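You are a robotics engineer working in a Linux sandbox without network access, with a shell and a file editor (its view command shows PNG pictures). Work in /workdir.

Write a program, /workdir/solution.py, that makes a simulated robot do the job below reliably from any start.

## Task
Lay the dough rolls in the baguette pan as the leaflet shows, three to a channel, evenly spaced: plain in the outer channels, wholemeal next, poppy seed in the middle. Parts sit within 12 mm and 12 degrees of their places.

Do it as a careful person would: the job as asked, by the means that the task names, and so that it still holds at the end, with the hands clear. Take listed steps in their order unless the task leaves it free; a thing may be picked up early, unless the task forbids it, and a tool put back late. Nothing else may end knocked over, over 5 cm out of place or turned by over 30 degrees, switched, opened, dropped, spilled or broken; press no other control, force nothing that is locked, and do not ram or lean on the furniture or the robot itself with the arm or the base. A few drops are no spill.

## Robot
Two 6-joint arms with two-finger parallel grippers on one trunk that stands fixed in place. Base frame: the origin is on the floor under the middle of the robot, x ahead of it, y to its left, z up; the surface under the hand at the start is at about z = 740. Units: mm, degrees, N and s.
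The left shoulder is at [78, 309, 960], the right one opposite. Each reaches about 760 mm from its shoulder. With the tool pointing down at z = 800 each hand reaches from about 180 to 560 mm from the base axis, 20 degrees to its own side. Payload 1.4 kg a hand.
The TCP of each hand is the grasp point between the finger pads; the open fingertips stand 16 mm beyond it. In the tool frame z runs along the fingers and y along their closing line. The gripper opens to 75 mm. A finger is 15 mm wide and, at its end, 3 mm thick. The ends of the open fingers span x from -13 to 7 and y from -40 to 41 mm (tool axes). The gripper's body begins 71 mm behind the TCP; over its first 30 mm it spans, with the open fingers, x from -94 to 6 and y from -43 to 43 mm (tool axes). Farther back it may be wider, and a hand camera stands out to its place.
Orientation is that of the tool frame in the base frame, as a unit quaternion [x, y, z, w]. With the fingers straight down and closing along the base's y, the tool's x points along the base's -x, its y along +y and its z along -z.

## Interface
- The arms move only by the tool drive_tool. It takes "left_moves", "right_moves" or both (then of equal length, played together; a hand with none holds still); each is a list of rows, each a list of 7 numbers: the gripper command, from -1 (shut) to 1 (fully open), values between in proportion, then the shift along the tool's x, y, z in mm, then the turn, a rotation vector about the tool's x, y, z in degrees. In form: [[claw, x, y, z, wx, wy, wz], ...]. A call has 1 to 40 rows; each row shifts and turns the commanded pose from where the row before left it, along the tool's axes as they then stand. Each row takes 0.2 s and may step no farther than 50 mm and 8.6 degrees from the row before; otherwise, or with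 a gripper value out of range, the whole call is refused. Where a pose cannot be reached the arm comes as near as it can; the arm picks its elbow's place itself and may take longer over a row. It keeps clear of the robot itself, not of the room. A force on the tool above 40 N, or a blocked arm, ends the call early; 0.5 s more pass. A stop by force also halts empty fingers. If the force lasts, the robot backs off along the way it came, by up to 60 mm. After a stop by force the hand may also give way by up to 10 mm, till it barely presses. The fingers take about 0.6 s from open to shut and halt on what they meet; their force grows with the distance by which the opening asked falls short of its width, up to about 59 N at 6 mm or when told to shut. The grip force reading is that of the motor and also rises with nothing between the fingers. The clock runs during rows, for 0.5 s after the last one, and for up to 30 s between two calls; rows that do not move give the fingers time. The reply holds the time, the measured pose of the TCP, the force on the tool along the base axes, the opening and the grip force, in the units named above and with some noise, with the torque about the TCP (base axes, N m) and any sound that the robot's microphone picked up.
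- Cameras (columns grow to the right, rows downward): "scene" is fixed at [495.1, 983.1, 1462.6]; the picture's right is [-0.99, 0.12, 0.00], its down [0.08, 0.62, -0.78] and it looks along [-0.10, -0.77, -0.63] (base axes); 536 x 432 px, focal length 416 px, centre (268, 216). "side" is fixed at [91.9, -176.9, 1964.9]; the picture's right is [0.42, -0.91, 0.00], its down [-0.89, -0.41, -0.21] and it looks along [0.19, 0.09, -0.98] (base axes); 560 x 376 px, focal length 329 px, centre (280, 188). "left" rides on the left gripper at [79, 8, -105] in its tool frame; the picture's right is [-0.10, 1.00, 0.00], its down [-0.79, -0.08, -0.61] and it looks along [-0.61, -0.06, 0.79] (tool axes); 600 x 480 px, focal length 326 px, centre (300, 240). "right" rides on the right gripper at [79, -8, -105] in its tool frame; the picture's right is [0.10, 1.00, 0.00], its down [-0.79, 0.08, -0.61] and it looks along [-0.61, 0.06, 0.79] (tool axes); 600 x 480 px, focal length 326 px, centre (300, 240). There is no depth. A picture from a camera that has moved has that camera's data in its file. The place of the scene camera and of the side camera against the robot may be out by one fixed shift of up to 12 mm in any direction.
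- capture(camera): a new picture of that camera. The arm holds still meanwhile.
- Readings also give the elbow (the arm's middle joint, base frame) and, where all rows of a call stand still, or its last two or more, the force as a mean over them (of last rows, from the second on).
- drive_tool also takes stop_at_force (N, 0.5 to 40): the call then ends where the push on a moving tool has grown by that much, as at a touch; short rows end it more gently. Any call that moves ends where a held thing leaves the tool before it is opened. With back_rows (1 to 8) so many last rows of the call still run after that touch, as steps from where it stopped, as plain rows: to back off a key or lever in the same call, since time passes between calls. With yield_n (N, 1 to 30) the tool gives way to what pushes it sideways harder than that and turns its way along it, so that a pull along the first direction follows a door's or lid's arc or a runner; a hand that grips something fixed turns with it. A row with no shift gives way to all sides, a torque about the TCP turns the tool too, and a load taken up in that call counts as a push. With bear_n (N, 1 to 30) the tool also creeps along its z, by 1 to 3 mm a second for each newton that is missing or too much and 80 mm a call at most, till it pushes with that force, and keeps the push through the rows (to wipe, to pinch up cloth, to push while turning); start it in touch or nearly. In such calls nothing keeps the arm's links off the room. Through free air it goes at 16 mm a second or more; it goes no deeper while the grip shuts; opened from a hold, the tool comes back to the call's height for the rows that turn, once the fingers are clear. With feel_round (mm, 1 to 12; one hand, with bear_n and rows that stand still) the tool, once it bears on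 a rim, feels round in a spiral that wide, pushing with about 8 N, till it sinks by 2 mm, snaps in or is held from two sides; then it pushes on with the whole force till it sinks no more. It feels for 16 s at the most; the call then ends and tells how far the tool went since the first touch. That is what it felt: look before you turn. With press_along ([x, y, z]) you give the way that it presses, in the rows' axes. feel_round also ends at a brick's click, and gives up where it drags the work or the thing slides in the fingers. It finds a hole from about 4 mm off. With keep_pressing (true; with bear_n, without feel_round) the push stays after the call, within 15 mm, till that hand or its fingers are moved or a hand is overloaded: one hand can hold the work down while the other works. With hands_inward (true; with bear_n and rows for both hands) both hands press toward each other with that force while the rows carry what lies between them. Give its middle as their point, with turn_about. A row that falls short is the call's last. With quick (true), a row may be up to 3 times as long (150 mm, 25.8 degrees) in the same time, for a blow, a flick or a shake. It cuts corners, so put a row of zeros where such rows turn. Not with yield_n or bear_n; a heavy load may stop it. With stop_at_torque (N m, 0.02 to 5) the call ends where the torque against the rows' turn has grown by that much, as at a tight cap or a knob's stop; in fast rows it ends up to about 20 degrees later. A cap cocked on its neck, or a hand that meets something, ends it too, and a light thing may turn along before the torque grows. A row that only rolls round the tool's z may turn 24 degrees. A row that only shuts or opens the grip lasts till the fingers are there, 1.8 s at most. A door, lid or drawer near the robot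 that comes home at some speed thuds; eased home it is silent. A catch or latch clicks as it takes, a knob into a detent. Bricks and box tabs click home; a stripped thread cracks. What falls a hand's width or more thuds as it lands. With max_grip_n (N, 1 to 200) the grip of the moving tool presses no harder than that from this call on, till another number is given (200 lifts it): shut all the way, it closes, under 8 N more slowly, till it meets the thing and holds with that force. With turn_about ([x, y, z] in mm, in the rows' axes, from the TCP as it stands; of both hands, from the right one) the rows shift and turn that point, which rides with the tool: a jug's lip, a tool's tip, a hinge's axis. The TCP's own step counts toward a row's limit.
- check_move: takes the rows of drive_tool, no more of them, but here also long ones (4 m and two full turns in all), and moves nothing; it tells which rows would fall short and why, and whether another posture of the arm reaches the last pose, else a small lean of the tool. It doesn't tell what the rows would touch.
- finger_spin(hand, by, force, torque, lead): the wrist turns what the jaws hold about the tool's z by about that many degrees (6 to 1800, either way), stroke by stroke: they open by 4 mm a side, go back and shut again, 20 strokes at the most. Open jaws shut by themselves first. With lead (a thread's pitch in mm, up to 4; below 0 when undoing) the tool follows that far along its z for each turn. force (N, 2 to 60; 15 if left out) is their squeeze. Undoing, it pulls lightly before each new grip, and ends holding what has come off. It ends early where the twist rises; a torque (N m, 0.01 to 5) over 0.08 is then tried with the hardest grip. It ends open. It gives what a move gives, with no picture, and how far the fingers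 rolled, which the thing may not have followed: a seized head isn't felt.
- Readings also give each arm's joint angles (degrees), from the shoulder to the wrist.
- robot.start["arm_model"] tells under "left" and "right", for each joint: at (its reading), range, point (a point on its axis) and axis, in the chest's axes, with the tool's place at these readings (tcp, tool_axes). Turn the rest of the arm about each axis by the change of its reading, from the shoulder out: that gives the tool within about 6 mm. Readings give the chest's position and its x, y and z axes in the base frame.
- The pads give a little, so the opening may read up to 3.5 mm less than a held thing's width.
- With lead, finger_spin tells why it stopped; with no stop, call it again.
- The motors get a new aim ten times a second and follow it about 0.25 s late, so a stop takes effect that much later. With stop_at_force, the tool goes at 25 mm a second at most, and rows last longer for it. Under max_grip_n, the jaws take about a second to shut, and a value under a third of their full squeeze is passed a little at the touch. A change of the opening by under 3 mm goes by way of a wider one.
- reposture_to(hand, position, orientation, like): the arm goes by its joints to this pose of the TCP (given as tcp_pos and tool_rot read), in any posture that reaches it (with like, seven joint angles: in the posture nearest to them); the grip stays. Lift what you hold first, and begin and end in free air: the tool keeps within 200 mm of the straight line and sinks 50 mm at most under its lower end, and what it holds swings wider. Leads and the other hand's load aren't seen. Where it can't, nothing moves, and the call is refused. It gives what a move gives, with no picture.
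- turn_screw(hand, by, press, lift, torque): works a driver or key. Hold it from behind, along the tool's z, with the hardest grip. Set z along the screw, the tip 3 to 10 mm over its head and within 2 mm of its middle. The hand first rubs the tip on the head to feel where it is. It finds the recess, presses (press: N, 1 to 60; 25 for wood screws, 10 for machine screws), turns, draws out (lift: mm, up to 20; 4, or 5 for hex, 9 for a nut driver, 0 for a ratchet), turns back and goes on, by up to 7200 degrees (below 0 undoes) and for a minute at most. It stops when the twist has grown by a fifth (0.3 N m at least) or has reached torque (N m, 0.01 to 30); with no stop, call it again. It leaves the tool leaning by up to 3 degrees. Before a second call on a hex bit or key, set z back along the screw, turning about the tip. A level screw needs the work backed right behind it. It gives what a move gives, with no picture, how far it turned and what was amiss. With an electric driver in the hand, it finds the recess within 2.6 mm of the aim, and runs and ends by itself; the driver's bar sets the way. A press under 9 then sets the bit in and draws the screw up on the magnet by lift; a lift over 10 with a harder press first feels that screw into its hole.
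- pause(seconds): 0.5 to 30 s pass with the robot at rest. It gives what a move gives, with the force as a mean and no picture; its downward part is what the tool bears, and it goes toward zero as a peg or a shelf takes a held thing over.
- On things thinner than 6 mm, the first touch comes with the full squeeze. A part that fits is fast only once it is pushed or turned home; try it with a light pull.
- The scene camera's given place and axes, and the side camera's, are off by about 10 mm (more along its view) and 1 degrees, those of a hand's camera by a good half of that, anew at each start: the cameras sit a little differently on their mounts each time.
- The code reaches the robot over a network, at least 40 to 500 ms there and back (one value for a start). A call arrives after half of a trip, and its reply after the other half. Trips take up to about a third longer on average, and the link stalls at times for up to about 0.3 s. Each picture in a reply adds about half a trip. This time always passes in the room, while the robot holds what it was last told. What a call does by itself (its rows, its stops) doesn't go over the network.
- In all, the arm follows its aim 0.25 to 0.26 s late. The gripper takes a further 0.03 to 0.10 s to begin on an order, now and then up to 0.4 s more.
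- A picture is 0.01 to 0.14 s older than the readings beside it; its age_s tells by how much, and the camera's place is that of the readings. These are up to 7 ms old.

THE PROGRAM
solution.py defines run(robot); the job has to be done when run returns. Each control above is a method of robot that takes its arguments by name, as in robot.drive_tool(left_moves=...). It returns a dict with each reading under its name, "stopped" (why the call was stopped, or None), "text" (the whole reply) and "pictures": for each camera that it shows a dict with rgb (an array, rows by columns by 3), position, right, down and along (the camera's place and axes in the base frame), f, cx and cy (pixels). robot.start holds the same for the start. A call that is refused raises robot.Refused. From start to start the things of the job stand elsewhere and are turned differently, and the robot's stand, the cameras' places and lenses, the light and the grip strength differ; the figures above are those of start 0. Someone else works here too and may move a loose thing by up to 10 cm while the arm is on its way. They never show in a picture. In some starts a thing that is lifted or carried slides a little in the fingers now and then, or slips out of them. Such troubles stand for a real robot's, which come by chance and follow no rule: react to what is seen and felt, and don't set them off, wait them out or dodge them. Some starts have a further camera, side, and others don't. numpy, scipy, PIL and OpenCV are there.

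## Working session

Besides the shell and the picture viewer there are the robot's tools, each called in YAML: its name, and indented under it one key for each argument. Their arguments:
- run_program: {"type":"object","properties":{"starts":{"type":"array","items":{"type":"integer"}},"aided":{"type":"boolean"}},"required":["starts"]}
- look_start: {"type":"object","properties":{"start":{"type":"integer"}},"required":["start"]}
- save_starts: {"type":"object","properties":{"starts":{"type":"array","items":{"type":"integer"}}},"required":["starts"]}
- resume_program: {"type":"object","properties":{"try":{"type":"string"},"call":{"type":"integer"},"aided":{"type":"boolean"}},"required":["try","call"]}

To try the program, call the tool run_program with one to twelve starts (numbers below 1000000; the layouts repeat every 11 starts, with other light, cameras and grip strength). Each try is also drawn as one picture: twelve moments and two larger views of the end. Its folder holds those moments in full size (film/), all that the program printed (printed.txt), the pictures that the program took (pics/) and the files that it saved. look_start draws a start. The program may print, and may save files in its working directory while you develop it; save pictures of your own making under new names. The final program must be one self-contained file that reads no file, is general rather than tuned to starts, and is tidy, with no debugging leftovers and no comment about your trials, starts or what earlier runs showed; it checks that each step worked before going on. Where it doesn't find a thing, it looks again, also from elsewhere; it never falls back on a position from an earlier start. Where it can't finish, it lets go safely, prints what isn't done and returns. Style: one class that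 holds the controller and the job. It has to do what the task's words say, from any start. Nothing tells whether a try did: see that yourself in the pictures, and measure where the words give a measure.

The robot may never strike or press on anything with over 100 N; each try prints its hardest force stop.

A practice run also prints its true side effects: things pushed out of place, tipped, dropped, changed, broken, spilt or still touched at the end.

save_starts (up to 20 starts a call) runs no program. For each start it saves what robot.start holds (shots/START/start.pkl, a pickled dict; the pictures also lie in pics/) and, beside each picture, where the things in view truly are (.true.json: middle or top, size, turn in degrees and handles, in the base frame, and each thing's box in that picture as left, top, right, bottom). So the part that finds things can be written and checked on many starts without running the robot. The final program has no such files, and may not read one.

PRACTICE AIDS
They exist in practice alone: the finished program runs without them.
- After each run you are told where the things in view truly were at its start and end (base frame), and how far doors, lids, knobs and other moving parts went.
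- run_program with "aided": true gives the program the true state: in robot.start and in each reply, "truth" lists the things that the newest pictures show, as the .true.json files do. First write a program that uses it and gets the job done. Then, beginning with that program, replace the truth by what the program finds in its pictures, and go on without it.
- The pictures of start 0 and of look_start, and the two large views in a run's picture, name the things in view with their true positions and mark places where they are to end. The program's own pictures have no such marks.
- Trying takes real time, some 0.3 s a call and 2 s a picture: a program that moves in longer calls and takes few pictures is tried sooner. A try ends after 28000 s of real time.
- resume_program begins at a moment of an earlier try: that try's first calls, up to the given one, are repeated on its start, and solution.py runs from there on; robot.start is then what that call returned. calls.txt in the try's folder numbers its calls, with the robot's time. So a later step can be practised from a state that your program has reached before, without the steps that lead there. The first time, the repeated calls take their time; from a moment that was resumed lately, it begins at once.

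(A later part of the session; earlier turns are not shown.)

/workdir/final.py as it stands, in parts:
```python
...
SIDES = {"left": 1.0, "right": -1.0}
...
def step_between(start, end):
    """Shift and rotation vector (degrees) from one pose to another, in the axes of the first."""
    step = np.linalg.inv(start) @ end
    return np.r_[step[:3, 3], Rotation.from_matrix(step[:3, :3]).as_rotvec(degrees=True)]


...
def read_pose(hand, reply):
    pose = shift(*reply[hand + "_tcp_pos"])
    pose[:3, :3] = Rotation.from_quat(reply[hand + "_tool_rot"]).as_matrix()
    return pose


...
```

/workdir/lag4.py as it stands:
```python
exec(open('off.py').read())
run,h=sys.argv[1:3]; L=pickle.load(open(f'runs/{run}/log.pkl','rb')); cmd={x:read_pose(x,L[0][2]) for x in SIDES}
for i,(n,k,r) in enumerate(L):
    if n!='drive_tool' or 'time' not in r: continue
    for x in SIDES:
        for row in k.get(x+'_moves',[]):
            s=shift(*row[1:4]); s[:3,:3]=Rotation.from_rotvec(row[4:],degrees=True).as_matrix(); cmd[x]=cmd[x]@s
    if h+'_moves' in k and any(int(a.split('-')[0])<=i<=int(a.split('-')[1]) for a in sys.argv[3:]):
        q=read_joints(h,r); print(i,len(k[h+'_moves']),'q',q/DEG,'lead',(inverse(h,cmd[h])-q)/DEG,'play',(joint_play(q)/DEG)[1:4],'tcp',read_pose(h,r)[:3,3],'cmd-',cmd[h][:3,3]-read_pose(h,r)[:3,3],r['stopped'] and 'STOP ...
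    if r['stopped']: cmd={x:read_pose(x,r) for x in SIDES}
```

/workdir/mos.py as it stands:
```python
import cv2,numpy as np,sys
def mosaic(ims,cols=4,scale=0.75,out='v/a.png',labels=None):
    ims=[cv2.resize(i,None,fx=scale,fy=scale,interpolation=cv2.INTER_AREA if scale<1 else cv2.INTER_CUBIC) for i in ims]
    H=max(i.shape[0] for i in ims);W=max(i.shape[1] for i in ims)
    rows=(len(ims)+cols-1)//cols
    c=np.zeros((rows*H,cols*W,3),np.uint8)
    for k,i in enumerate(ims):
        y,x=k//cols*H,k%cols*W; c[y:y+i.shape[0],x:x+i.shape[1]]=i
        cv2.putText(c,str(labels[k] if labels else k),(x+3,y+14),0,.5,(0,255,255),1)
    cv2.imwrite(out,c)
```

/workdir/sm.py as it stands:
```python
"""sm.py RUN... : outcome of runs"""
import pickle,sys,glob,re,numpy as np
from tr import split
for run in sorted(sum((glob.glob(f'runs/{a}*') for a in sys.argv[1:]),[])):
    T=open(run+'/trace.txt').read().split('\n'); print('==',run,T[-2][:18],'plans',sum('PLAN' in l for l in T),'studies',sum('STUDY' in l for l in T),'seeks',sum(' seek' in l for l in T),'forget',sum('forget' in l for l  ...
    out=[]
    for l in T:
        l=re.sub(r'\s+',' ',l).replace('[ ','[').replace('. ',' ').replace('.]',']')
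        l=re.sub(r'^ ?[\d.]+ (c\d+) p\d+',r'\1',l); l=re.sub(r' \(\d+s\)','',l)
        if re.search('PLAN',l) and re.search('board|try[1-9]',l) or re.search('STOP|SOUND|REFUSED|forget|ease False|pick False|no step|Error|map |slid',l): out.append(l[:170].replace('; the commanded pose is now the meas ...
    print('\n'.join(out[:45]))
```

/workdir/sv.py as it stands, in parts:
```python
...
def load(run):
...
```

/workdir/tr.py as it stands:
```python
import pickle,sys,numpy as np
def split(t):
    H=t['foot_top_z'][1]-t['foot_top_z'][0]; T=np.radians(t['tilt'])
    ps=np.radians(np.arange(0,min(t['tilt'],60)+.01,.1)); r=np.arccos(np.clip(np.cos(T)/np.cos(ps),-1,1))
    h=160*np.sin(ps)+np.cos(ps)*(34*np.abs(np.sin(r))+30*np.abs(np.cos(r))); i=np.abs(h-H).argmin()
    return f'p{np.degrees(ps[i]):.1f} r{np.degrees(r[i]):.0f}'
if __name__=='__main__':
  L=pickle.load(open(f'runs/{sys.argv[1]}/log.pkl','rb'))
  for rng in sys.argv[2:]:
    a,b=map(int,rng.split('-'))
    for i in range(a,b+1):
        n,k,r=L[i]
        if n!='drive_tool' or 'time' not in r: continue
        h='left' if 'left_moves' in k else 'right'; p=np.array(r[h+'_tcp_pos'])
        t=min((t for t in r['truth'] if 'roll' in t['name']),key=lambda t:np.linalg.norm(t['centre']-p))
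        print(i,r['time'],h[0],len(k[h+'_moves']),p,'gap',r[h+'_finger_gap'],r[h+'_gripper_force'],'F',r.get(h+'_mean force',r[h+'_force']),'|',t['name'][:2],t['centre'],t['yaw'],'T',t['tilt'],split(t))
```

run_program:
  starts: [3,1]
  aided: true

```text
start 3: the program ran to its end; ended at 1002 s after 492 calls; force stops 0; side effects: none; picture: runs/023_start3/film.png
truly, at the start (base frame, mm): five channel baguette pan middle [330.0, 45.0, 757.0], turned -90.0 degrees; plain dough roll middle [159.0, 507.0, 767.0], turned -88.0 degrees; poppy seed dough roll middle [217.0, 506.0, 767.0], turned -91.0 degrees; wholemeal dough roll middle [276.0, 512.0, 767.0], turned -88.0 degrees; plain dough roll middle [334.0, 515.0, 767.0], turned -88.0 degrees; wholemeal dough roll middle [666.0, 326.0, 756.0], turned 14.0 degrees; wholemeal dough roll middle [683.0, 465.0, 755.0], turned 98.0 degrees; plain dough roll middle [448.0, 519.0, 767.0], turned -48.0 degrees; poppy seed dough roll middle [569.0, 512.0, 767.0], turned -89.0 degrees; wholemeal dough roll middle [195.0, -386.0, 767.0], turned -94.0 degrees; plain dough roll middle [253.0, -387.0, 767.0], turned -93.0 degrees; plain dough roll middle [312.0, -388.0, 767.0], turned -96.0 degrees; poppy seed dough roll middle [363.0, -459.0, 767.0], turned 87.0 degrees; wholemeal dough roll middle [429.0, -396.0, 767.0], turned -95.0 degrees; plain dough roll middle [527.0, -463.0, 767.0], turned 33.0 degrees; wholemeal dough roll middle [675.0, -294.0, 755.0], turned 127.0 degrees
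truly, at the end (base frame, mm): five channel baguette pan middle [359.0, 45.0, 757.0], turned -90.0 degrees; plain dough roll middle [205.0, 48.0, 761.0], turned 85.0 degrees; poppy seed dough roll middle [360.0, 44.0, 761.0], turned 90.0 degrees; wholemeal dough roll middle [436.0, 235.0, 761.0], turned -91.0 degrees; plain dough roll middle [202.0, 237.0, 761.0], turned -90.0 degrees; wholemeal dough roll middle [280.0, 45.0, 761.0], turned -91.0 degrees; wholemeal dough roll middle [280.0, 234.0, 761.0], turned -91.0 degrees; plain dough roll middle [516.0, 238.0, 761.0], turned 90.0 degrees; poppy seed dough roll middle [360.0, 236.0, 761.0], turned 89.0 degrees; wholemeal dough roll middle [436.0, 47.0, 761.0], turned 92.0 degrees; plain dough roll middle [202.0, -144.0, 761.0], turned -92.0 degrees; plain dough roll middle [516.0, 41.0, 761.0], turned 87.0 degrees; poppy seed dough roll middle [360.0, -149.0, 761.0], turned 90.0 degrees; wholemeal dough roll middle [436.0, -147.0, 761.0], turned -91.0 degrees; plain dough roll middle [514.0, -148.0, 761.0], turned -91.0 degrees; wholemeal dough roll middle [280.0, -150.0, 761.0], turned -91.0 degrees
Not done: no roll lies right in channel 3 at -190 mm, channel 3 at 0 mm

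start 1: the program ran to its end; ended at 1232 s after 558 calls; force stops 0; side effects: none; picture: runs/023_start1/film.png
truly, at the start (base frame, mm): five channel baguette pan middle [429.0, 85.0, 757.0], turned -90.0 degrees; plain dough roll middle [277.0, 560.0, 767.0], turned -94.0 degrees; poppy seed dough roll middle [335.0, 554.0, 767.0], turned -96.0 degrees; wholemeal dough roll middle [394.0, 553.0, 767.0], turned -94.0 degrees; plain dough roll middle [453.0, 551.0, 767.0], turned -94.0 degrees; wholemeal dough roll middle [510.0, 538.0, 767.0], turned -95.0 degrees; wholemeal dough roll middle [569.0, 537.0, 767.0], turned -96.0 degrees; plain dough roll middle [758.0, 391.0, 756.0], turned -159.0 degrees; poppy seed dough roll middle [753.0, 596.0, 762.0], turned 17.0 degrees; wholemeal dough roll middle [274.0, -361.0, 767.0], turned -87.0 degrees; plain dough roll middle [332.0, -356.0, 767.0], turned -86.0 degrees; plain dough roll middle [390.0, -350.0, 767.0], turned -90.0 degrees; poppy seed dough roll middle [449.0, -352.0, 767.0], turned -90.0 degrees; wholemeal dough roll middle [507.0, -344.0, 767.0], turned -88.0 degrees; plain dough roll middle [586.0, -327.0, 767.0], turned -104.0 degrees; wholemeal dough roll middle [726.0, -346.0, 766.0], turned 9.0 degrees
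truly, at the end (base frame, mm): five channel baguette pan middle [429.0, 85.0, 757.0], turned -90.0 degrees; plain dough roll middle [273.0, 278.0, 761.0], turned -91.0 degrees; poppy seed dough roll middle [429.0, 275.0, 761.0], turned -91.0 degrees; wholemeal dough roll middle [351.0, 277.0, 761.0], turned -92.0 degrees; plain dough roll middle [585.0, 276.0, 761.0], turned -91.0 degrees; wholemeal dough roll middle [506.0, 276.0, 761.0], turned -94.0 degrees; wholemeal dough roll middle [508.0, 86.0, 761.0], turned 89.0 degrees; plain dough roll middle [275.0, 88.0, 761.0], turned 86.0 degrees; poppy seed dough roll middle [428.0, 85.0, 761.0], turned -92.0 degrees; wholemeal dough roll middle [285.0, -285.0, 767.0], turned -46.0 degrees; plain dough roll middle [274.0, -104.0, 761.0], turned 84.0 degrees; plain dough roll middle [583.0, -109.0, 761.0], turned -91.0 degrees; poppy seed dough roll middle [429.0, -108.0, 761.0], turned 88.0 degrees; wholemeal dough roll middle [505.0, -110.0, 761.0], turned -91.0 degrees; plain dough roll middle [584.0, 77.0, 761.0], turned -91.0 degrees; wholemeal dough roll middle [775.0, -360.0, 756.0], turned 40.0 degrees
Not done: no roll lies right in channel 1 at 0 mm, channel 3 at 190 mm, channel 3 at 0 mm, channel 4 at -190 mm, channel 4 at 0 mm, channel 5 at 190 mm
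```

```bash
cd /workdir; sed -i 's/pick False/pick False/' sm.py; python3 sm.py 023_start3 | head -50; tail -1 runs/023_start3/trace.txt
```

```text
== runs/023_start3 1002.0 c492 p148 e plans 20 studies 10 seeks 27 forget 8 Not done: no roll lies right in channel 3 at -190 mm, channel 3 at 0 mm
c26 map pan [329.9 45.7] y0.1 true [330.0, 45.0, 757.0] rolls 14
c45 slid ('left', np.float64(26.0)) pan [358.8 45.3] y-0.0 true [('five channel baguette pan', [358.0, 45.0, 757.0], -90.0)]
c81 forget wh[667 327 755] y14 p3 t0(0.59) |err[0.9 0.6 0.1] y-0 T31
c150 ease False miss[7.5 -0 16.9] [692.4 453.6 781.4] lean-26 pitch-7 F[-8.7 -2.4 5.3]
c152 forget wh[684 467 753] y98 p0 t-0(0.99) |err[0.6 2 0.1] y-0 T1
c152 pick False gap 55.4
c162 PLAN left wh[684 467 753] y98 p0 t0(0.99) |err[0.6 2.1 -0.1] y-0 T1 -> 3 try1 cost9.6 s-14 lean-24 pitch-7 depth5.0 gap55
c168 ease False miss[6.4 -1 12.5] [691.3 452.3 777.1] lean-26 pitch-8 F[-18.3 -5.3 7.4]
c170 forget wh[684 467 753] y98 p-0 t-0(0.99) |err[0.7 1.8 -0.2] y-0 T1
c170 pick False gap 55.4
 STOP call 223 None right hand out of reach, approached as far as the arm can: row 1 (row 1: the arm would meet the robot's body; short by 4.0 mm and 1.0 degrees)
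c240 forget po[569 513 765] y91 p-0 t0(1.00) |err[-0.1 1.2 -0.1] y-0 T1
c240 pick False gap 55.2
c244 forget po[629 554 753] y94 p0 t-0(0.97) |err[60.1 42.2 -12 ] y3 T1
c244 PLAN left po[571 513 765] y91 p0 t0(0.98) |err[1.6 0.8 -0.1] y-0 T1 -> 6 try1 cost2.9 s-13 lean0 pitch8 depth7.0 gap55
c303 PLAN left wh[684 467 753] y98 p0 t-0(1.00) |err[1 1.9 -0.2] y-0 T1 -> 9 try2 cost8.6 s2 lean24 pitch-8 depth4.8 gap55
c309 ease False miss[6.3 5.6 14.9] [689.1 473.9 779.9] lean26 pitch-7 F[-12.9 -2.1 6.9]
c311 forget wh[684 467 753] y97 p0 t0(1.00) |err[0.9 1.8 -0.1] y-1 T1
c311 pick False gap 55.2
c313 PLAN left wh[684 467 753] y98 p-0 t0(0.99) |err[0.5 2.1 -0 ] y-0 T1 -> 9 try3 cost9.6 s2 lean24 pitch-7 depth5.0 gap55
c358 PLAN left wh[667 327 754] y14 p4 t28(0.97) |err[0.8 1 -0.3] y0 T31 -> board try0 cost15.9 s19 lean-12 pitch-28 depth7.0 gap55
c381 PLAN left wh[441 513 765] y87 p-0 t0(1.00) |err[-0.7 1.8 -0 ] y0 T3 -> 11 try1 cost2.9 s12 lean0 pitch-0 depth7.0 gap55
c464 no step; rolls 15 todo []
c471 forget wh[436 -146 759] y89 p-2 t-0(0.98) |err[0.3 1 -0.4] y-0 T8
c471 forget wh[280 -149 758] y-91 p2 t0(0.98) |err[-0.2 0.7 -1.2] y0 T8
c480 no step; rolls 13 todo [4, 7, 8, 10]
c482 no step; rolls 13 todo [4, 7, 8, 10]
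c484 no step; rolls 14 todo [4, 7, 8]
c491 no step; rolls 15 todo [7, 8]
1002.0 c492 p148 estimated offsets 0:[1.5 1.7] 1:[ 0.3 -1.7] 2:[ 3.  -5.1] 3:[-0.6 -0.1] 4:[ 0.  -0.3] 5:[-0.3  2.5] 6:[0.4 0.8] 7:[ 1.9 -4.1] 8:[1.5 0.5] 9:[-1.6 -1.1] 10:[-0.3 -5.7] 11:[-0.6 -0. ] 12:[-1.   2.8] 13:[-0.6  0.3] 14:[1.4 2.8]
```

View /workdir/runs/023_start3/film.png

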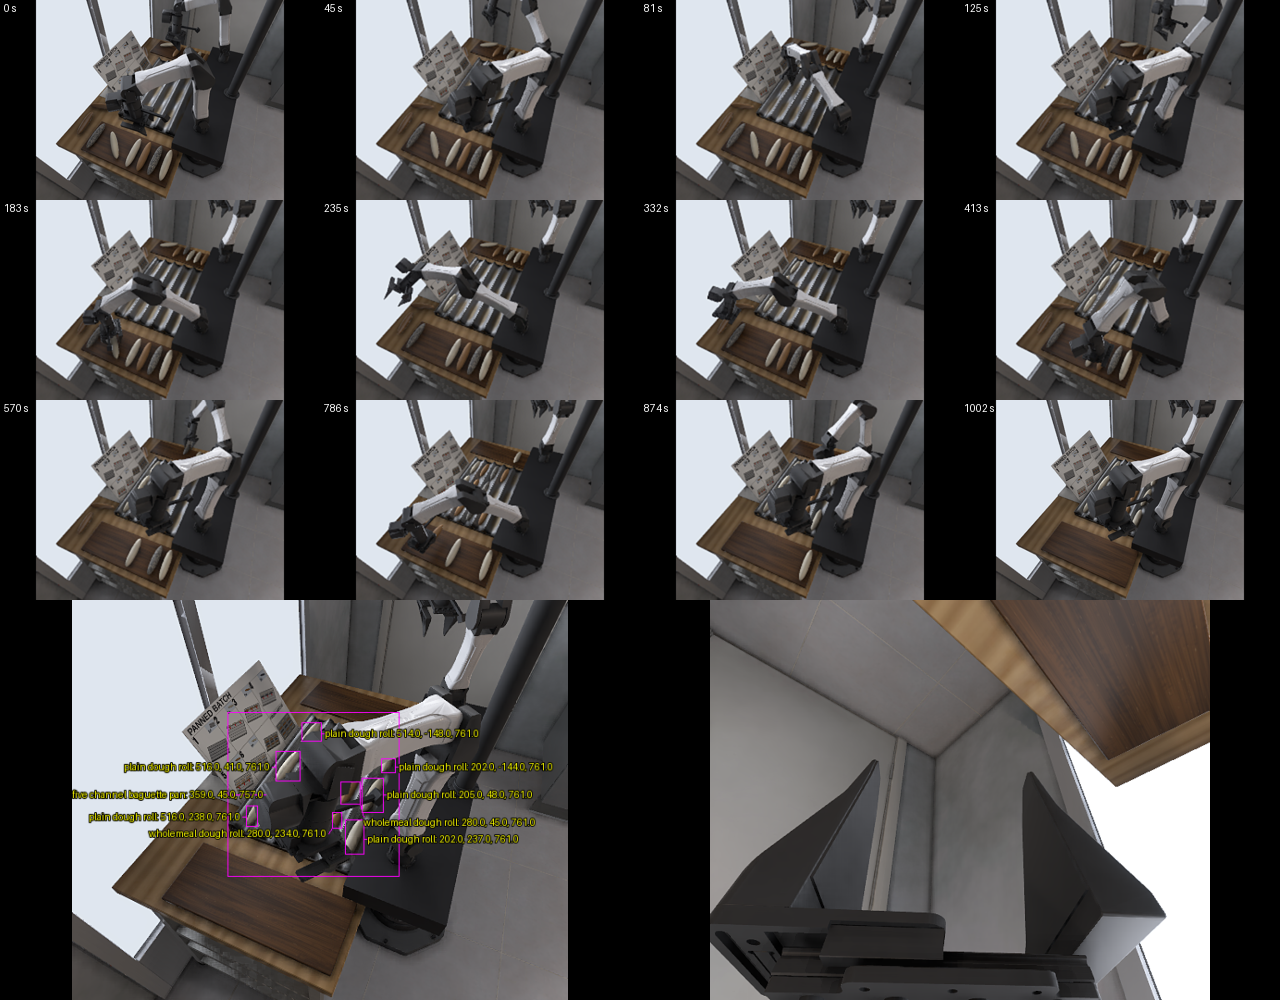

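```bash
cd /workdir; grep -A1 "forget" runs/023_start3/trace.txt | grep look | cut -c1-150; sed -n '/c464/,$p' runs/023_start3/trace.txt | cut -c1-170 | head -40; cat src/edge.py | sed -n 1,85p
```

```text
 199.0 c81 p29   look l n13 [fi72 pl100* wh54? wh60 pl100 wh100 pa81 bo100] pl[511. 236. 800.] y-90 p-0 t-1(1.00) |err[ 0.6 -0.7 -1.2] y0 T1
 341.4 c152 p50   look l n13 [fi89 wh2? po18?* bo0] po[569. 513. 765.] y91 p-0 t-0(1.00) |err[-0.1  1.2 -0. ] y-0 T1
 386.7 c170 p58   look l n13 [fi86 wh4? po15?* bo0] po[569. 513. 765.] y91 p-0 t0(1.00) |err[-0.1  1.3 -0. ] y-0 T1
 511.4 c240 p79   look l n15 [fi92 po0? wh9? bo0] po[629. 555. 753.] y94 p0 t-0(0.97) |err[ 60.1  42.6 -12. ] y3 T1
 519.7 c244 p81   look l n15 [fi94 po0? wh100 bo23] po[571. 513. 765.] y91 p0 t0(0.98) |err[ 1.6  0.8 -0.1] y-0 T1
 640.1 c311 p99   look l n14 [fi97 wh2? wh0?* wh0 pa22 bo0] wh[667. 327. 754.] y14 p4 t32(0.89) |err[ 0.5  1.  -0.4] y0 T31
 932.0 c471 p140   look r n13 [fi90 po67* wh74? pl70 wh100? pl92 pa90 bo89] po[ 360. -149.  758.] y90 p3 t99(0.31) |err[-0.   0.4 -0.9] y0 T10
 916.5 c464 p137   look l n15 [fi55 wh92 pl88* po0 wh50 po38 pl71 pa33] pl[203.  47. 759.] y-94 p-0 t0(0.97) |err[-2.4 -0.8 -0.2] y1 T6
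 916.5 c464 p137 no step (0s); rolls 15 todo []
 916.5 c464 p137 inspect
 919.6 c466 p138   look l n15 [fi76 wh69* po79 pl98 wh93 wh64 po62 pl88 pl100 pa58] wh[278. 234. 759.] y-91 p1 t-0(0.98) |err[-2.1 -0.3 -0.2] y-0 T6
 922.7 c468 p139   look l n15 [fi82 po54* wh81 wh84 pl94 pl76 wh67 po57 wh100 pl88 pa100] po[362.  39. 757.] y-89 p-3 t101(0.31) |err[ 2.1 -4.8 -2.3] y1 T9
 932.0 c471 p140   forget wh[ 436. -146.  759.] y89 p-2 t-0(0.98) |err[ 0.3  1.  -0.4] y-0 T8
 932.0 c471 p140   forget wh[ 280. -149.  758.] y-91 p2 t0(0.98) |err[-0.2  0.7 -1.2] y0 T8
 932.0 c471 p140   look r n13 [fi90 po67* wh74? pl70 wh100? pl92 pa90 bo89] po[ 360. -149.  758.] y90 p3 t99(0.31) |err[-0.   0.4 -0.9] y0 T10
 942.3 c474 p141   look l n13 [fi95 pl88* pl90 wh92 po73 po33 wh80 pl67 wh87 po60 wh71 pa33 bo100] pl[ 201. -145.  759.] y88 p-1 t-0(0.98) |err[-0.6 -0.8 -0.2] y0 T8
 942.3 c474 p141 STUDY po[ 360. -148.  757.] y90 p3 t99(0.31) |err[-0.1  0.6 -2.1] y0 T10 (0s)
 953.2 c477 p142   look r n13 [fi90 po84* pl62 pa71 bo71] po[ 360. -149.  758.] y90 p3 t99(0.31) |err[-0.   0.2 -1.5] y0 T10
 953.2 c477 p142   studied from -23 r188 found 0.84 share 1.00 -> 0:0.33 -180:0.06 -152:0.06 | err[-0.   0.2 -1.5] y0 T10
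 953.2 c477 p142 STUDY po[362.  39. 757.] y-89 p-3 t101(0.31) |err[ 2.2 -4.7 -2.1] y1 T9 (1s)
 963.5 c480 p143   look l n13 [fi95 wh100 po88* wh87 wh38 po77 pl92 pl70 pa36 bo50] po[362.  40. 755.] y-90 p-2 t101(0.31) |err[ 2.  -4.  -3.9] y0 T9
 963.5 c480 p143   studied from 39 r192 found 0.88 share 0.80 -> 0:0.33 -180:0.06 -152:0.06 | err[ 2.  -4.  -3.9] y0 T9
 963.5 c480 p143 no step (1s); rolls 13 todo [4, 7, 8, 10]
 963.5 c480 p143 seek
 970.2 c482 p144   look l n13 [fi95 bo100] pl[515. 237. 759.] y-90 p-1 t-0(0.98) |err[-1.  -1.  -0.7] y0 T12
 970.2 c482 p144 no step (1s); rolls 13 todo [4, 7, 8, 10]
 970.2 c482 p144 seek
 977.6 c484 p145   look l n14 [fi95 po85* wh75 po24 pl88 wh100 pl94 pl86 pa93 bo100] po[ 360. -149.  758.] y90 p3 t99(0.31) |err[-0.   0.  -1.5] y0 T10
 977.6 c484 p145 no step (1s); rolls 14 todo [4, 7, 8]
 977.6 c484 p145 seek
 983.1 c486 p146   look l n15 [fi97 wh88* pl91 po100 pl90 po70 wh86 wh95 pl78 pl100 pl82 pa95] wh[435.  48. 759.] y-88 p-1 t-0(0.98) |err[-0.5  0.7 -0.8] y0 T20
 983.1 c486 p146 STUDY wh[ 436. -145.  759.] y89 p-0 t-0(0.97) |err[0.1 1.8 0.1] y0 T8 (0s)
 992.9 c489 p147   look r n15 [fi83 po74 wh87* wh55? pl74 pl18 pa91 bo100] wh[ 436. -145.  760.] y89 p-0 t0(0.97) |err[0.1 1.8 0.2] y-0 T8
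 992.9 c489 p147   studied from -15 r232 found 0.87 share 1.00 -> 0:0.97 | err[0.1 1.8 0.2] y-0 T8
 992.9 c489 p147 STUDY wh[ 280. -151.  759.] y90 p-0 t-0(0.97) |err[-0.1 -1.2  0.1] y1 T8 (0s)
 996.2 c491 p148   look r n15 [fi86 pl76 wh85* po84 wh80 wh82 po80 wh78 pl73 pa68 bo100] wh[ 280. -151.  759.] y89 p-1 t-0(0.97) |err[-0.2 -0.8  0.1] y0 T8
 996.2 c491 p148   studied from -11 r229 found 0.85 share 1.00 -> 0:0.97 | err[-0.2 -0.8  0.1] y0 T8
 996.2 c491 p148 no step (2s); rolls 15 todo [7, 8]
1002.0 c492 p148 estimated offsets 0:[1.5 1.7] 1:[ 0.3 -1.7] 2:[ 3.  -5.1] 3:[-0.6 -0.1] 4:[ 0.  -0.3] 5:[-0.3  2.5] 6:[0.4 0.8] 7:[ 1.9 -4.1] 8:[1.5 0.5] 9:[-1.6 -1.1] 1


def ramp(values, low, high):
    return np.clip((values - low) / (high - low), 0, 1)


def warmth_of(colour):
    return (colour[..., 0] - colour[..., 2]) / (colour.sum(-1) + 20)


def redness_of(colour):
    return 3 * (colour @ np.float32([1, -2, 1])) / (colour.sum(-1) + 20)


def edge_scores(view, kind, pixels, normals, reach):
    """How much each pixel step along the normals, from -reach to reach, looks like the rim of such a thing."""
    steps = np.arange(-reach - 9, reach + 10) + 0.4 * (kind == "poppy")
    strips = sample(view.rgb, pixels[:, :, None] + normals[:, :, None] * steps[:, None])
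    colour, grain = strips.mean(1), strips.mean(-1).std(1)

    def band(values, first, last):
        return sum(values[:, 9 + step:][:, :2 * reach + 1] for step in range(first, last + 1)) / (last + 1 - first)

    def rise(values):
        return 2 * (band(values, 1, 2) - band(values, -2, -1))

    level = band(colour.mean(-1), -7, 7) / 2 + colour.mean((1, 2))[:, None] / 2 + 25
    light, warmth = rise(colour.mean(-1)) / level, rise(colour[..., 0] - colour[..., 2]) / level
    warm_inside, warm_outside = (ramp(warmth_of(band(colour, *ends)), 0.06, 0.12) for ends in ((-9, -2), (2, 7)))
    speckled = ramp(band(grain, -9, -2) / level, 0.03, 0.06)
    lighter, warmer = np.maximum(light, 0), np.maximum(warmth, 0)
    near_reds, far_reds = (redness_of(band(colour, -last, -first)) - redness_of(band(colour, first, last))
                           for first, last in ((1, 3), (2, 7)))
    if kind == "pan":
        dark_inside = ramp(band(colour.mean(-1), -5, -2) / view.grey, 1.6, 1.1)
        scores = (5 * warmer * warm_outside + lighter * np.maximum(1.5 * (reach < 10), 2.5 * dark_inside))
        scores *= 1 - 0.7 * warm_inside
    elif kind == "board":
        scores = (3 * np.maximum(light + warmth / 2, 0) + 12 * np.maximum(near_reds - 0.01, 0)) * ramp(far_reds, 0, 0.04)
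        scores *= warm_inside * warm_outside
    elif kind == "fingers":
        scores = 4 * np.hypot(lighter, warmer)
    elif kind == "poppy":
        scores = speckled * (20 * np.maximum(rise(warmth_of(strips).mean(1)), 0) + 1.5 * np.abs(light)
                             + 4 * np.maximum(-rise(grain), 0) / level)
    elif kind == "plain":
        scores = 6 * np.hypot(light, 1.5 * warmth) * (1 - 0.85 * warm_inside) * (1 - 0.8 * speckled)
    else:
        scores = (6 * np.hypot(light, 1.5 * warmth) * (0.35 + 0.65 * ramp(np.abs(far_reds), 0.01, 0.035))
                  + 20 * np.maximum(np.abs(near_reds) - 0.015, 0)) * (0.3 + 0.7 * warm_inside) * (1 - 0.8 * speckled)
    return np.log1p(scores)


def nearest_edges(scores, spread):
    """The best edge on each profile near its middle: its offset in pixels and its strength."""
    reach = scores.shape[1] // 2
    offsets = np.arange(1 - reach, reach)
    before, here, after = scores[:, :-2], scores[:, 1:-1], scores[:, 2:]
    weighted = here * (here >= before) * (here >= after) * np.exp(-0.5 * (offsets / spread) ** 2)
    rows, best = np.arange(len(scores)), weighted.argmax(1)
    before, here, after = before[rows, best], here[rows, best], after[rows, best]
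    fine = np.clip((after - before) / (2 * (2 * here - before - after) + 1e-6), -0.5, 0.5)
    return offsets[best] + fine, np.where(weighted[rows, best] > 0, here, 0.0)


def likeliest_shift(scores, effects, rng):
    """Random search for the unit-normal error whose `effects` (pixels a profile) put most profiles on edges."""
    reach = scores.shape[1] // 2
    rows = np.arange(len(scores))
    _, strengths, axes = np.linalg.svd(effects, full_matrices=False)
    axes = axes[:max(int((strengths > 0.7 * np.sqrt(len(scores))).sum()), 1)]
    effects = effects @ axes.T
    sizes = np.sqrt((effects ** 2).mean(0))
    blur = max(np.linalg.norm(sizes) / 3, 1.5)
    tries = np.r_[np.zeros((1, len(axes))), rng.normal(size=(1500, len(axes))) * 1.2]
    while True:
        soft = cv2.GaussianBlur(cv2.dilate(scores, np.ones((1, 2 * int(blur / 2) + 1))), (0, 1), blur / 2)
        soft = np.pad(soft - soft.mean(1, keepdims=True), ((0, 0), (1, 1)))
        columns = np.clip(np.round(tries @ effects.T).astype(int) + reach + 1, 0, 2 * reach + 2)
        merit = 0.4 * soft[rows, columns].sum(1) - 0.5 * (tries ** 2).sum(1)
        tries = tries[np.argsort(-merit)[:25]]
        if blur <= 1.5:
            return tries[0] @ axes
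        tries = np.r_[tries, tries.repeat(24, 0) + rng.normal(size=(600, len(axes))) * np.minimum(blur / 2 / sizes, 0.6)]
        blur = max(blur * 0.6, 1.5)
```

```bash
cd /workdir; grep -n "PLAN\|gap 0 \|gap 4" runs/023_start3/trace.txt | grep -A2 -e "-> 5 " -e "-> 0 " | cut -c1-190; python3 tr.py 023_start3 146-152 | cut -c1-170; cat see.py; sed -n '/c236/,/c244/p' runs/023_start3/trace.txt | cut -c1-170
```

```text
25: 169.3 c67 p25 PLAN left pl[449. 520. 765.] y131 p0 t0(0.99) |err[0.9 1.2 0.1] y-1 T1 -> 0 try0 cost0.8 s0 lean0 pitch-0 depth7.0 gap55 (0s)
29: 189.4 c76 p27   gap 0 -> 33.2
35: 204.5 c84 p29   gap 42 -> 41.3
--
131: 466.2 c215 p73 PLAN right wh[ 195. -385.  765.] y86 p-0 t0(1.00) |err[ 0.4  0.7 -0.2] y0 T1 -> 5 try0 cost18.2 s13 lean-20 pitch-7 depth6.2 gap46 (1s)
136: 481.5 c225 p75   gap 0 -> 31.6
141: 500.0 c235 p77   gap 40 -> 40.3
147 335.2 l 6 [667.1 449.3 786.5] gap 55.2 0.0 F [-8.88, -2.6, 0.45] | wh [683.0, 465.0, 755.0] 98.0 T 1 p0.0 r1
149 337.6 l 4 [681.3 454.1 779.3] gap 55.2 0.1 F [-8.59, -2.8, 3.76] | wh [683.0, 465.0, 755.0] 98.0 T 1 p0.0 r1
150 338.9 l 3 [692.3 457.9 789.5] gap 55.2 0.0 F [-7.17, -2.81, 4.58] | wh [683.0, 465.0, 755.0] 98.0 T 1 p0.0 r1
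151 341.4 l 9 [654.8 440.7 855. ] gap 55.4 0.1 F [8.22, 2.72, 0.54] | wh [683.0, 465.0, 755.0] 98.0 T 1 p0.0 r1
"""see.py RUN CALL... : replays and draws what the looks at these calls matched"""
from replay import *
import numpy as np
from mos import mosaic
def draw(v,sights,K=1):
    im=np.clip((v.rgb[...,::-1]/255)**.8*255,0,255).astype(np.uint8); im=cv2.resize(im,None,fx=K,fy=K).copy()
    for s in sights:
        for p,ok in zip(s.pixels[:,2],s.found): cv2.circle(im,tuple(np.round((p+.5)*K-.5).astype(int).tolist()),1,(0,255,0) if ok else (0,0,255),-1)
    return im
if __name__=='__main__':
    run='runs/'+sys.argv[1]; calls=[int(a) for a in sys.argv[2:]]; ims={}
    G={}; exec(compile(open(run+'/solution.py').read(),'sol','exec'),G); look=G['Baker'].look
    def spy(B,*a,**k):
        v=look(B,*a,**k); c=len(B.robot.log)-1
        if c in calls: ims[c]=draw(v,v.sights)
        return v
    G['Baker'].look=spy
    if 'exp' not in G: G['Baker'].run=lambda B:(B.survey() and (B.make_room(),B.fill_pan()))
    try: G['run'](Replay(run,max(calls)))
    except Done: pass
    mosaic(list(ims.values()),cols=3 if len(ims)>4 else 2,scale=1 if len(ims)<5 else .85,labels=list(ims))
```

```bash
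cd /workdir; sed -n '/ c143 /,/ c162 /p' runs/023_start3/trace.txt | cut -c1-170 | head -14;  grep -B4 " c240 " runs/023_start3/trace.txt | cut -c1-170 | head; time python3 see.py 023_start3 148 152 238 240; python3 lag4.py 023_start3 left 145-151
```

```text
 322.1 c143 p47   look r n14 [fi86 pl100* pl76 wh0 pa65 bo100] pl[516.  41. 759.] y-92 p-1 t0(0.98) |err[ 0.2 -0.3 -0.3] y0 T3
 322.1 c143 p47 PLAN left wh[683. 467. 754.] y98 p0 t-0(0.99) |err[0.4 2.  0.3] y-0 T1 -> 3 try0 cost8.9 s-13 lean-24 pitch-7 depth5.5 gap55 (0s)
 332.4 c146 p48   look l n14 [fi92 wh100* po100 bo63] wh[683. 467. 754.] y98 p0 t0(0.99) |err[0.4 2.  0.2] y-0 T1
 335.2 c148 p49   look l n14 [fi94 wh100* po55? bo8] wh[684. 467. 753.] y98 p0 t0(0.99) |err[0.6 2.  0.1] y-0 T1
 338.9 c150 p49   ease False miss[ 7.5 -0.  16.9] [692.4 453.6 781.4] lean-26 pitch-7 F[-8.7 -2.4  5.3]
 341.4 c152 p50   forget wh[684. 467. 753.] y98 p0 t-0(0.99) |err[0.6 2.  0.1] y-0 T1
 341.4 c152 p50   look l n13 [fi89 wh2? po18?* bo0] po[569. 513. 765.] y91 p-0 t-0(1.00) |err[-0.1  1.2 -0. ] y-0 T1
 341.4 c152 p50   pick False gap 55.4
 341.4 c152 p50 seek
 345.4 c154 p51   look l n14 [fi95 po100* wh100 pl100 pl92 pa100 bo67] po[569. 513. 765.] y91 p-0 t0(1.00) |err[-0.1  1.2 -0.1] y-0 T1
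 345.4 c154 p51 seek
 349.9 c156 p52   look l n14 [fi86 wh93 po100* wh96 pl100 pa100 bo76] po[569. 513. 765.] y91 p-0 t-0(1.00) |err[-0.1  1.2 -0.1] y-0 T1
 349.9 c156 p52 seek
 355.4 c158 p53   look l n14 [fi92 po100* wh97 wh92 pl100 pl100 pa86 bo21] po[569. 513. 765.] y91 p-0 t0(1.00) |err[-0.1  1.1 -0.1] y-0 T1
 498.2 c234 p77   ease True miss[-2.8  1.4 -0.2] [429.5  29.8 775.2] lean-20 pitch-7 F[-2.9 -3.4  0.2]
 500.0 c235 p77   gap 40 -> 40.3
 502.1 c237 p78   look r n15 [fi95 wh92* pl95 wh94 wh0 pa86] wh[435.  48. 759.] y-88 p-1 t-0(0.98) |err[-1.   0.9 -0.3] y0 T20
 502.1 c237 p78 PLAN left po[569. 513. 765.] y91 p-0 t0(1.00) |err[-0.1  1.2 -0.1] y-0 T1 -> 6 try0 cost2.1 s-1 lean-4 pitch-8 depth7.0 gap55 (0s)
 511.4 c240 p79   forget po[569. 513. 765.] y91 p-0 t0(1.00) |err[-0.1  1.2 -0.1] y-0 T1
 511.4 c240 p79   look l n15 [fi92 po0? wh9? bo0] po[629. 555. 753.] y94 p0 t-0(0.97) |err[ 60.1  42.6 -12. ] y3 T1
 511.4 c240 p79   pick False gap 55.2
 511.4 c240 p79 STUDY wh[684. 467. 753.] y98 p-0 t-0(0.99) |err[0.7 1.6 0.1] y-0 T1 (0s)
145 16 q [ 15.5  60.6  51.9  39.9  -5.8 -80.2] lead [ 0.1  2.6 -4.2  0.5 -0.7 -1. ] play [1.7 1.  0.9] tcp [650.4 436.7 832.2] cmd- [10.5  5.5 -1.8] None
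147 6 q [ 16.1  71.3  41.   40.4  -6.1 -80.3] lead [ 0.4  2.3 -2.9  1.9 -0.5 -0.8] play [1.8 1.  0.9] tcp [667.1 449.3 786.5] cmd- [-1.9  4.5 -8.9] None
149 4 q [ 16.3  77.3  31.3  42.6  -5.6 -80.2] lead [ 0.3  3.1 -2.7  2.1  0.1  0.9] play [1.8 1.  0.9] tcp [681.3 454.1 779.3] cmd- [ -7.6   0.8 -19.7] None
150 3 q [ 16.4  79.6  25.4  43.9  -5.7 -79.7] lead [ 0.3  4.2 -2.9  3.  -0.8  0.7] play [1.9 1.  0.9] tcp [692.3 457.9 789.5] cmd- [-15.1   1.9 -33.7] None
151 9 q [ 15.6  58.7  51.1  40.6  -6.5 -80.3] lead [-0.1 -1.1  0.1 -0.4 -0.2 -0.7] play [1.7 1.  0.9] tcp [654.8 440.7 855. ] cmd- [ 3.2  1.  11.6] None
real	1m29.113s
user	1m26.643s
sys	0m2.824s
```

View /workdir/v/a.png

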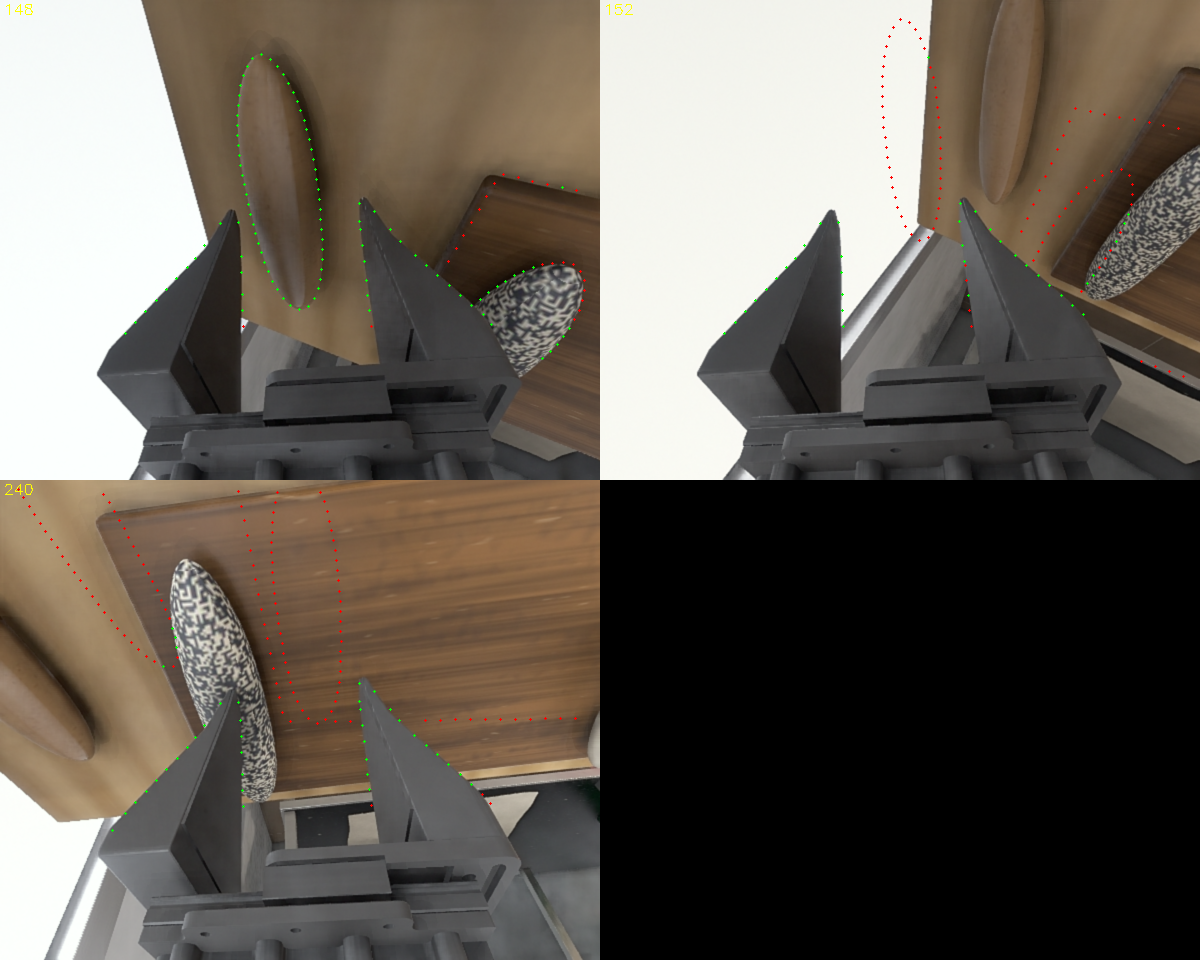

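```bash
cd /workdir; cat > pc.py <<'E'
exec(open('off.py').read())
for run in sys.argv[1:]:
    L=pickle.load(open(f'runs/{run}/log.pkl','rb')); M={}; out=[]
    def eye(p):
        e=np.eye(4); e[:3]=np.c_[p['right'],p['down'],p['along'],p['position']]; return e
    for h in SIDES: M[h]=np.linalg.inv(read_pose(h,L[0][2]))@eye(L[0][2]['pictures'][h])
    for i,(n,k,r) in enumerate(L):
        if 'left_tcp_pos' in r: last=r
        if n=='capture':
            h=k['camera']; p=r['pictures'][h]; d=step_between(read_pose(h,last)@M[h],eye(p))
            if np.abs(d[:3]).max()>1.5 or np.abs(d[3:]).max()>.4 or i in (152,240): print(i,h,d,p.get('age_s'),r['text'][:80] if i==152 else '')
E
python3 pc.py 023_start3; cat src/vis.py | head -30; python3 lag4.py 023_start3 left 238-243
```

```text
92 left [-1.5  0.2 -0.   0.2 -0.  -0.2] 0.129 
152 left [-1.3  0.2  0.3  0.1 -0.2 -0.1] 0.123 taken
240 left [ 0.8 -2.1  0.5  0.6  0.5  0.5] 0.113 
244 left [-0.8 -0.1  1.5  0.3  0.5 -0.1] 0.124 
246 left [ 1.3  0.4 -4.2  0.3  0.5  0.3] 0.115 
315 left [ 0.4 -1.6 -0.2  0.1  0.1  0. ] 0.12 
341 right [ 2.3  1.8 -0.1 -0.2  0.3  0.2] 0.112 
435 right [-1.6 -0.  -0.6  0.1  0.1 -0.1] 0.134 


def view_of(picture):
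    """A picture made ready for measuring, with the camera's pose as the robot gives it."""
    eye = shift(*picture["position"])
    eye[:3, :3] = Rotation.from_matrix(np.array([picture[k] for k in ("right", "down", "along")]).T).as_matrix()
    return SimpleNamespace(rgb=cv2.GaussianBlur(picture["rgb"].astype(np.float32), (0, 0), 0.6), eye=eye,
                           focal=picture["f"], middle=np.array([picture["cx"], picture["cy"]]) - 0.5)


def project(view, points):
    """Pixels of points that are given in the camera's frame."""
    return points[..., :2] / np.maximum(points[..., 2:], 1.0) * view.focal + view.middle


def sample(image, pixels, outside=0):
    flat = pixels.reshape(len(pixels), -1, 2).astype(np.float32)
    if len(flat) > 30000:
        return np.concatenate([sample(image, part, outside) for part in np.array_split(pixels, 2)])
    values = cv2.remap(image, flat, None, cv2.INTER_LINEAR, borderValue=(outside,) * 3)
    return values.reshape(pixels.shape[:-1] + image.shape[2:])


def hull_of(view, pose, piece):
    """The corners of a convex piece's outline, in its own frame, with their depths and pixels."""
    seen = carry(pose, piece)
    ahead = seen[:, Z] > 25
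    if ahead.sum() < 3:
        return None
    pixels = project(view, seen[ahead])
239 14 q [ 24.3  69.1  26.2  72.1  -7.6 -63.8] lead [-0.1  3.6 -5.5  4.2 -0.8 -1.2] play [1.7 1.  0.9] tcp [568.4 511.  848.3] cmd- [-4.3 -1.  -7.5] None
241 12 q [ 25.8  74.2  26.1  37.6  40.5 -45.6] lead [ 0.3  0.1 -2.2  0.7  1.   0.9] play [1.8 1.  0.9] tcp [679.1 452.7 893.2] cmd- [ 0.8  2.3 11.5] None
243 12 q [ 47.9  70.1  24.1  71.4  38.  -79.4] lead [-0.1 -0.8 -0.3  0.2 -1.  -1.1] play [1.7 1.  0.8] tcp [532.4 618.8 917.1] cmd- [0.6 2.  6.7] None
```

```bash
cd /workdir; for c in 92 246 315 341 435; do grep " c$c p.*look" runs/023_start3/trace.txt | cut -c1-150; done; python3 - <<'E'
import pickle
L=pickle.load(open('runs/023_start3/log.pkl','rb'))
for c in (92,152,240,244,246,315,341,435,148,237):
    prev=[x for x in L[:c] if 'time' in x[2]]
    a,b=prev[-2],prev[-1]; k=b[1]; h='left' if 'left_moves' in k else 'right'
    print(c,'rows',len(k[h+'_moves']),'dt',round(b[2]['time']-a[2]['time'],1),'F',b[2][h+'_force'],b[2].get(h+'_mean force'),b[2][h+'_joint angles'], L[c][2].keys() if c==92 else '')
print([[round(x,1) for x in r] for r in L[239][1]['left_moves']])
print([[round(x,1) for x in r] for r in L[151][1]['left_moves']])
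E
ls runs/023_start3/pics | sed -n '155,166p'; cat runs/023_start3/pics/*240*.json | head -c 900
```

```text
 218.0 c92 p33   look l n14 [fi92 wh100 po100* pl87 wh100 pl100 wh100 pa100 bo72] po[569. 513. 765.] y91 p-0 t0(1.00) |err[0. 1. 0.] y-0 T1
 528.5 c246 p82   look l n15 [fi92 po100* wh98 pl100 wh60 pa100 bo51] po[570. 513. 765.] y91 p0 t0(0.99) |err[0.9 1.  0.1] y-0 T1
 648.9 c315 p101   look l n15 [fi94 wh100* wh86 wh0 pa100 bo29] wh[683. 466. 753.] y98 p0 t0(0.99) |err[0.2 1.4 0.2] y-0 T1
 696.2 c341 p108   look r n15 [fi90 wh100* bo10] wh[ 677. -295.  752.] y126 p-0 t0(1.00) |err[ 1.7 -0.7 -1.1] y-1 T3
 865.0 c435 p131   look r n15 [fi48 pl98* wh90 po11 pa100] pl[ 210. -150.  801.] y90 p0 t0(1.00) |err[-0.8 -0.6 -1.3] y-0 T1
92 rows 7 dt 3.7 F [-0.7, -0.5, -2.7] [-0.02, -0.35, -1.8] [-21.7, 40.1, 0.0, 49.7, 67.9, 82.4, 100.3] dict_keys(['stopped', 'text', 'taken', 'truth', 'pictures'])
152 rows 9 dt 2.5 F [8.2, 1.5, -0.9] [8.22, 2.72, 0.54] [-15.6, 58.7, 0.0, 51.1, 40.6, 96.5, 80.3] 
240 rows 14 dt 3.5 F [-7.0, -3.0, -0.5] [-6.45, -3.11, -0.95] [-24.3, 69.1, 0.0, 26.2, 72.1, 97.6, 63.8] 
244 rows 12 dt 3.7 F [3.4, 3.5, -0.1] [-0.97, -0.96, -0.79] [-47.9, 70.1, 0.0, 24.1, 71.4, 52.0, 79.4] 
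246 rows 30 dt 8.8 F [-4.8, -0.8, -1.3] [5.78, 1.12, -0.56] [-13.2, 64.1, 0.0, 37.6, 73.9, 99.3, -105.2] 
315 rows 10 dt 4.6 F [-7.3, -2.2, -0.1] [-6.04, -1.48, -0.06] [-15.5, 61.1, 0.0, 49.0, 42.9, 80.7, -99.0] 
341 rows 6 dt 2.4 F [-8.8, 0.0, -0.4] [-8.85, 0.01, 0.34] [1.8, 68.4, 0.0, 44.8, 42.1, 102.7, 55.9] 
435 rows 5 dt 1.7 F [0.9, -0.5, -0.2] [0.5, -0.65, 0.6] [45.6, 20.3, 0.0, 124.9, 48.6, 80.9, -46.3] 
148 rows 6 dt 2.8 F [-8.4, -1.8, 0.9] [-8.88, -2.6, 0.45] [-16.1, 71.3, 0.0, 41.0, 40.4, 96.1, 80.3] 
237 rows 7 dt 2.1 F [3.7, 3.1, -0.2] [3.75, 3.46, -0.29] [50.1, 39.4, 0.0, 83.9, 37.9, 101.7, -42.8] 
[[np.float64(0.5), -32.6, -14.6, 9.1, -0.1, 0.5, -3.3], [np.float64(0.5), -30.1, -19.7, 13.2, -0.1, 0.5, -3.3], [np.float64(0.5), -26.4, -24.4, 17.0, -0.2, 0.4, -3.3], [np.float64(0.5), -21.6, -28.3, 20.7, -0.3, 0.3, -3.2], [np.float64(0.5), -15.8, -31.3, 23.9, -0.3, 0.2, -3.2], [np.float64(0.5), -9.4, -33.2, 26.9, -0.3, 0.2, -3.2], [np.float64(0.5), -2.5, -33.7, 29.4, -0.3, 0.1, -3.2], [np.float64(0.5), 4.6, -32.9, 31.4, -0.3, 0.0, -3.2], [np.float64(0.5), 11.5, -30.6, 33.0, -0.3, -0.1, -3.2], [np.float64(0.5), 17.9, -26.9, 34.1, -0.3, -0.1, -3.2], [np.float64(0.5), 23.4, -21.9, 34.7, -0.2, -0.2, -3.2], [np.float64(0.5), 0, 0, 0, 0, 0, 0], [np.float64(0.5), 0, 0, 0, 0, 0, 0], [np.float64(0.5), 0, 0, 0, 0, 0, 0]]
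[[np.float64(0.5), -1.6, -10.8, -13.1, 1.5, -0.2, -0.4], [np.float64(0.5), -1.4, -10.3, -13.2, 1.5, -0.2, -0.4], [np.float64(0.5), -1.3, -9.8, -13.4, 1.5, -0.2, -0.4], [np.float64(0.5), -1.2, -9.4, -13.6, 1.5, -0.2, -0.4], [np.float64(0.5), -0.8, -1.1, -18.6, -0.0, 0.0, -0.0], [np.float64(0.5), -0.8, -1.1, -18.6, -0.0, 0.0, -0.0], [np.float64(0.5), 0.3, 6.1, -18.9, -1.7, 0.3, 0.2], [np.float64(0.5), 0, 0, 0, 0, 0, 0], [np.float64(0.5), 0, 0, 0, 0, 0, 0]]
255_right.json
255_right.png
257_right.json
257_right.png
266_right.json
266_right.png
269_right.json
269_right.png
276_right.json
276_right.png
280_left.json
280_left.pngcat: 'runs/023_start3/pics/*240*.json': No such file or directory
```

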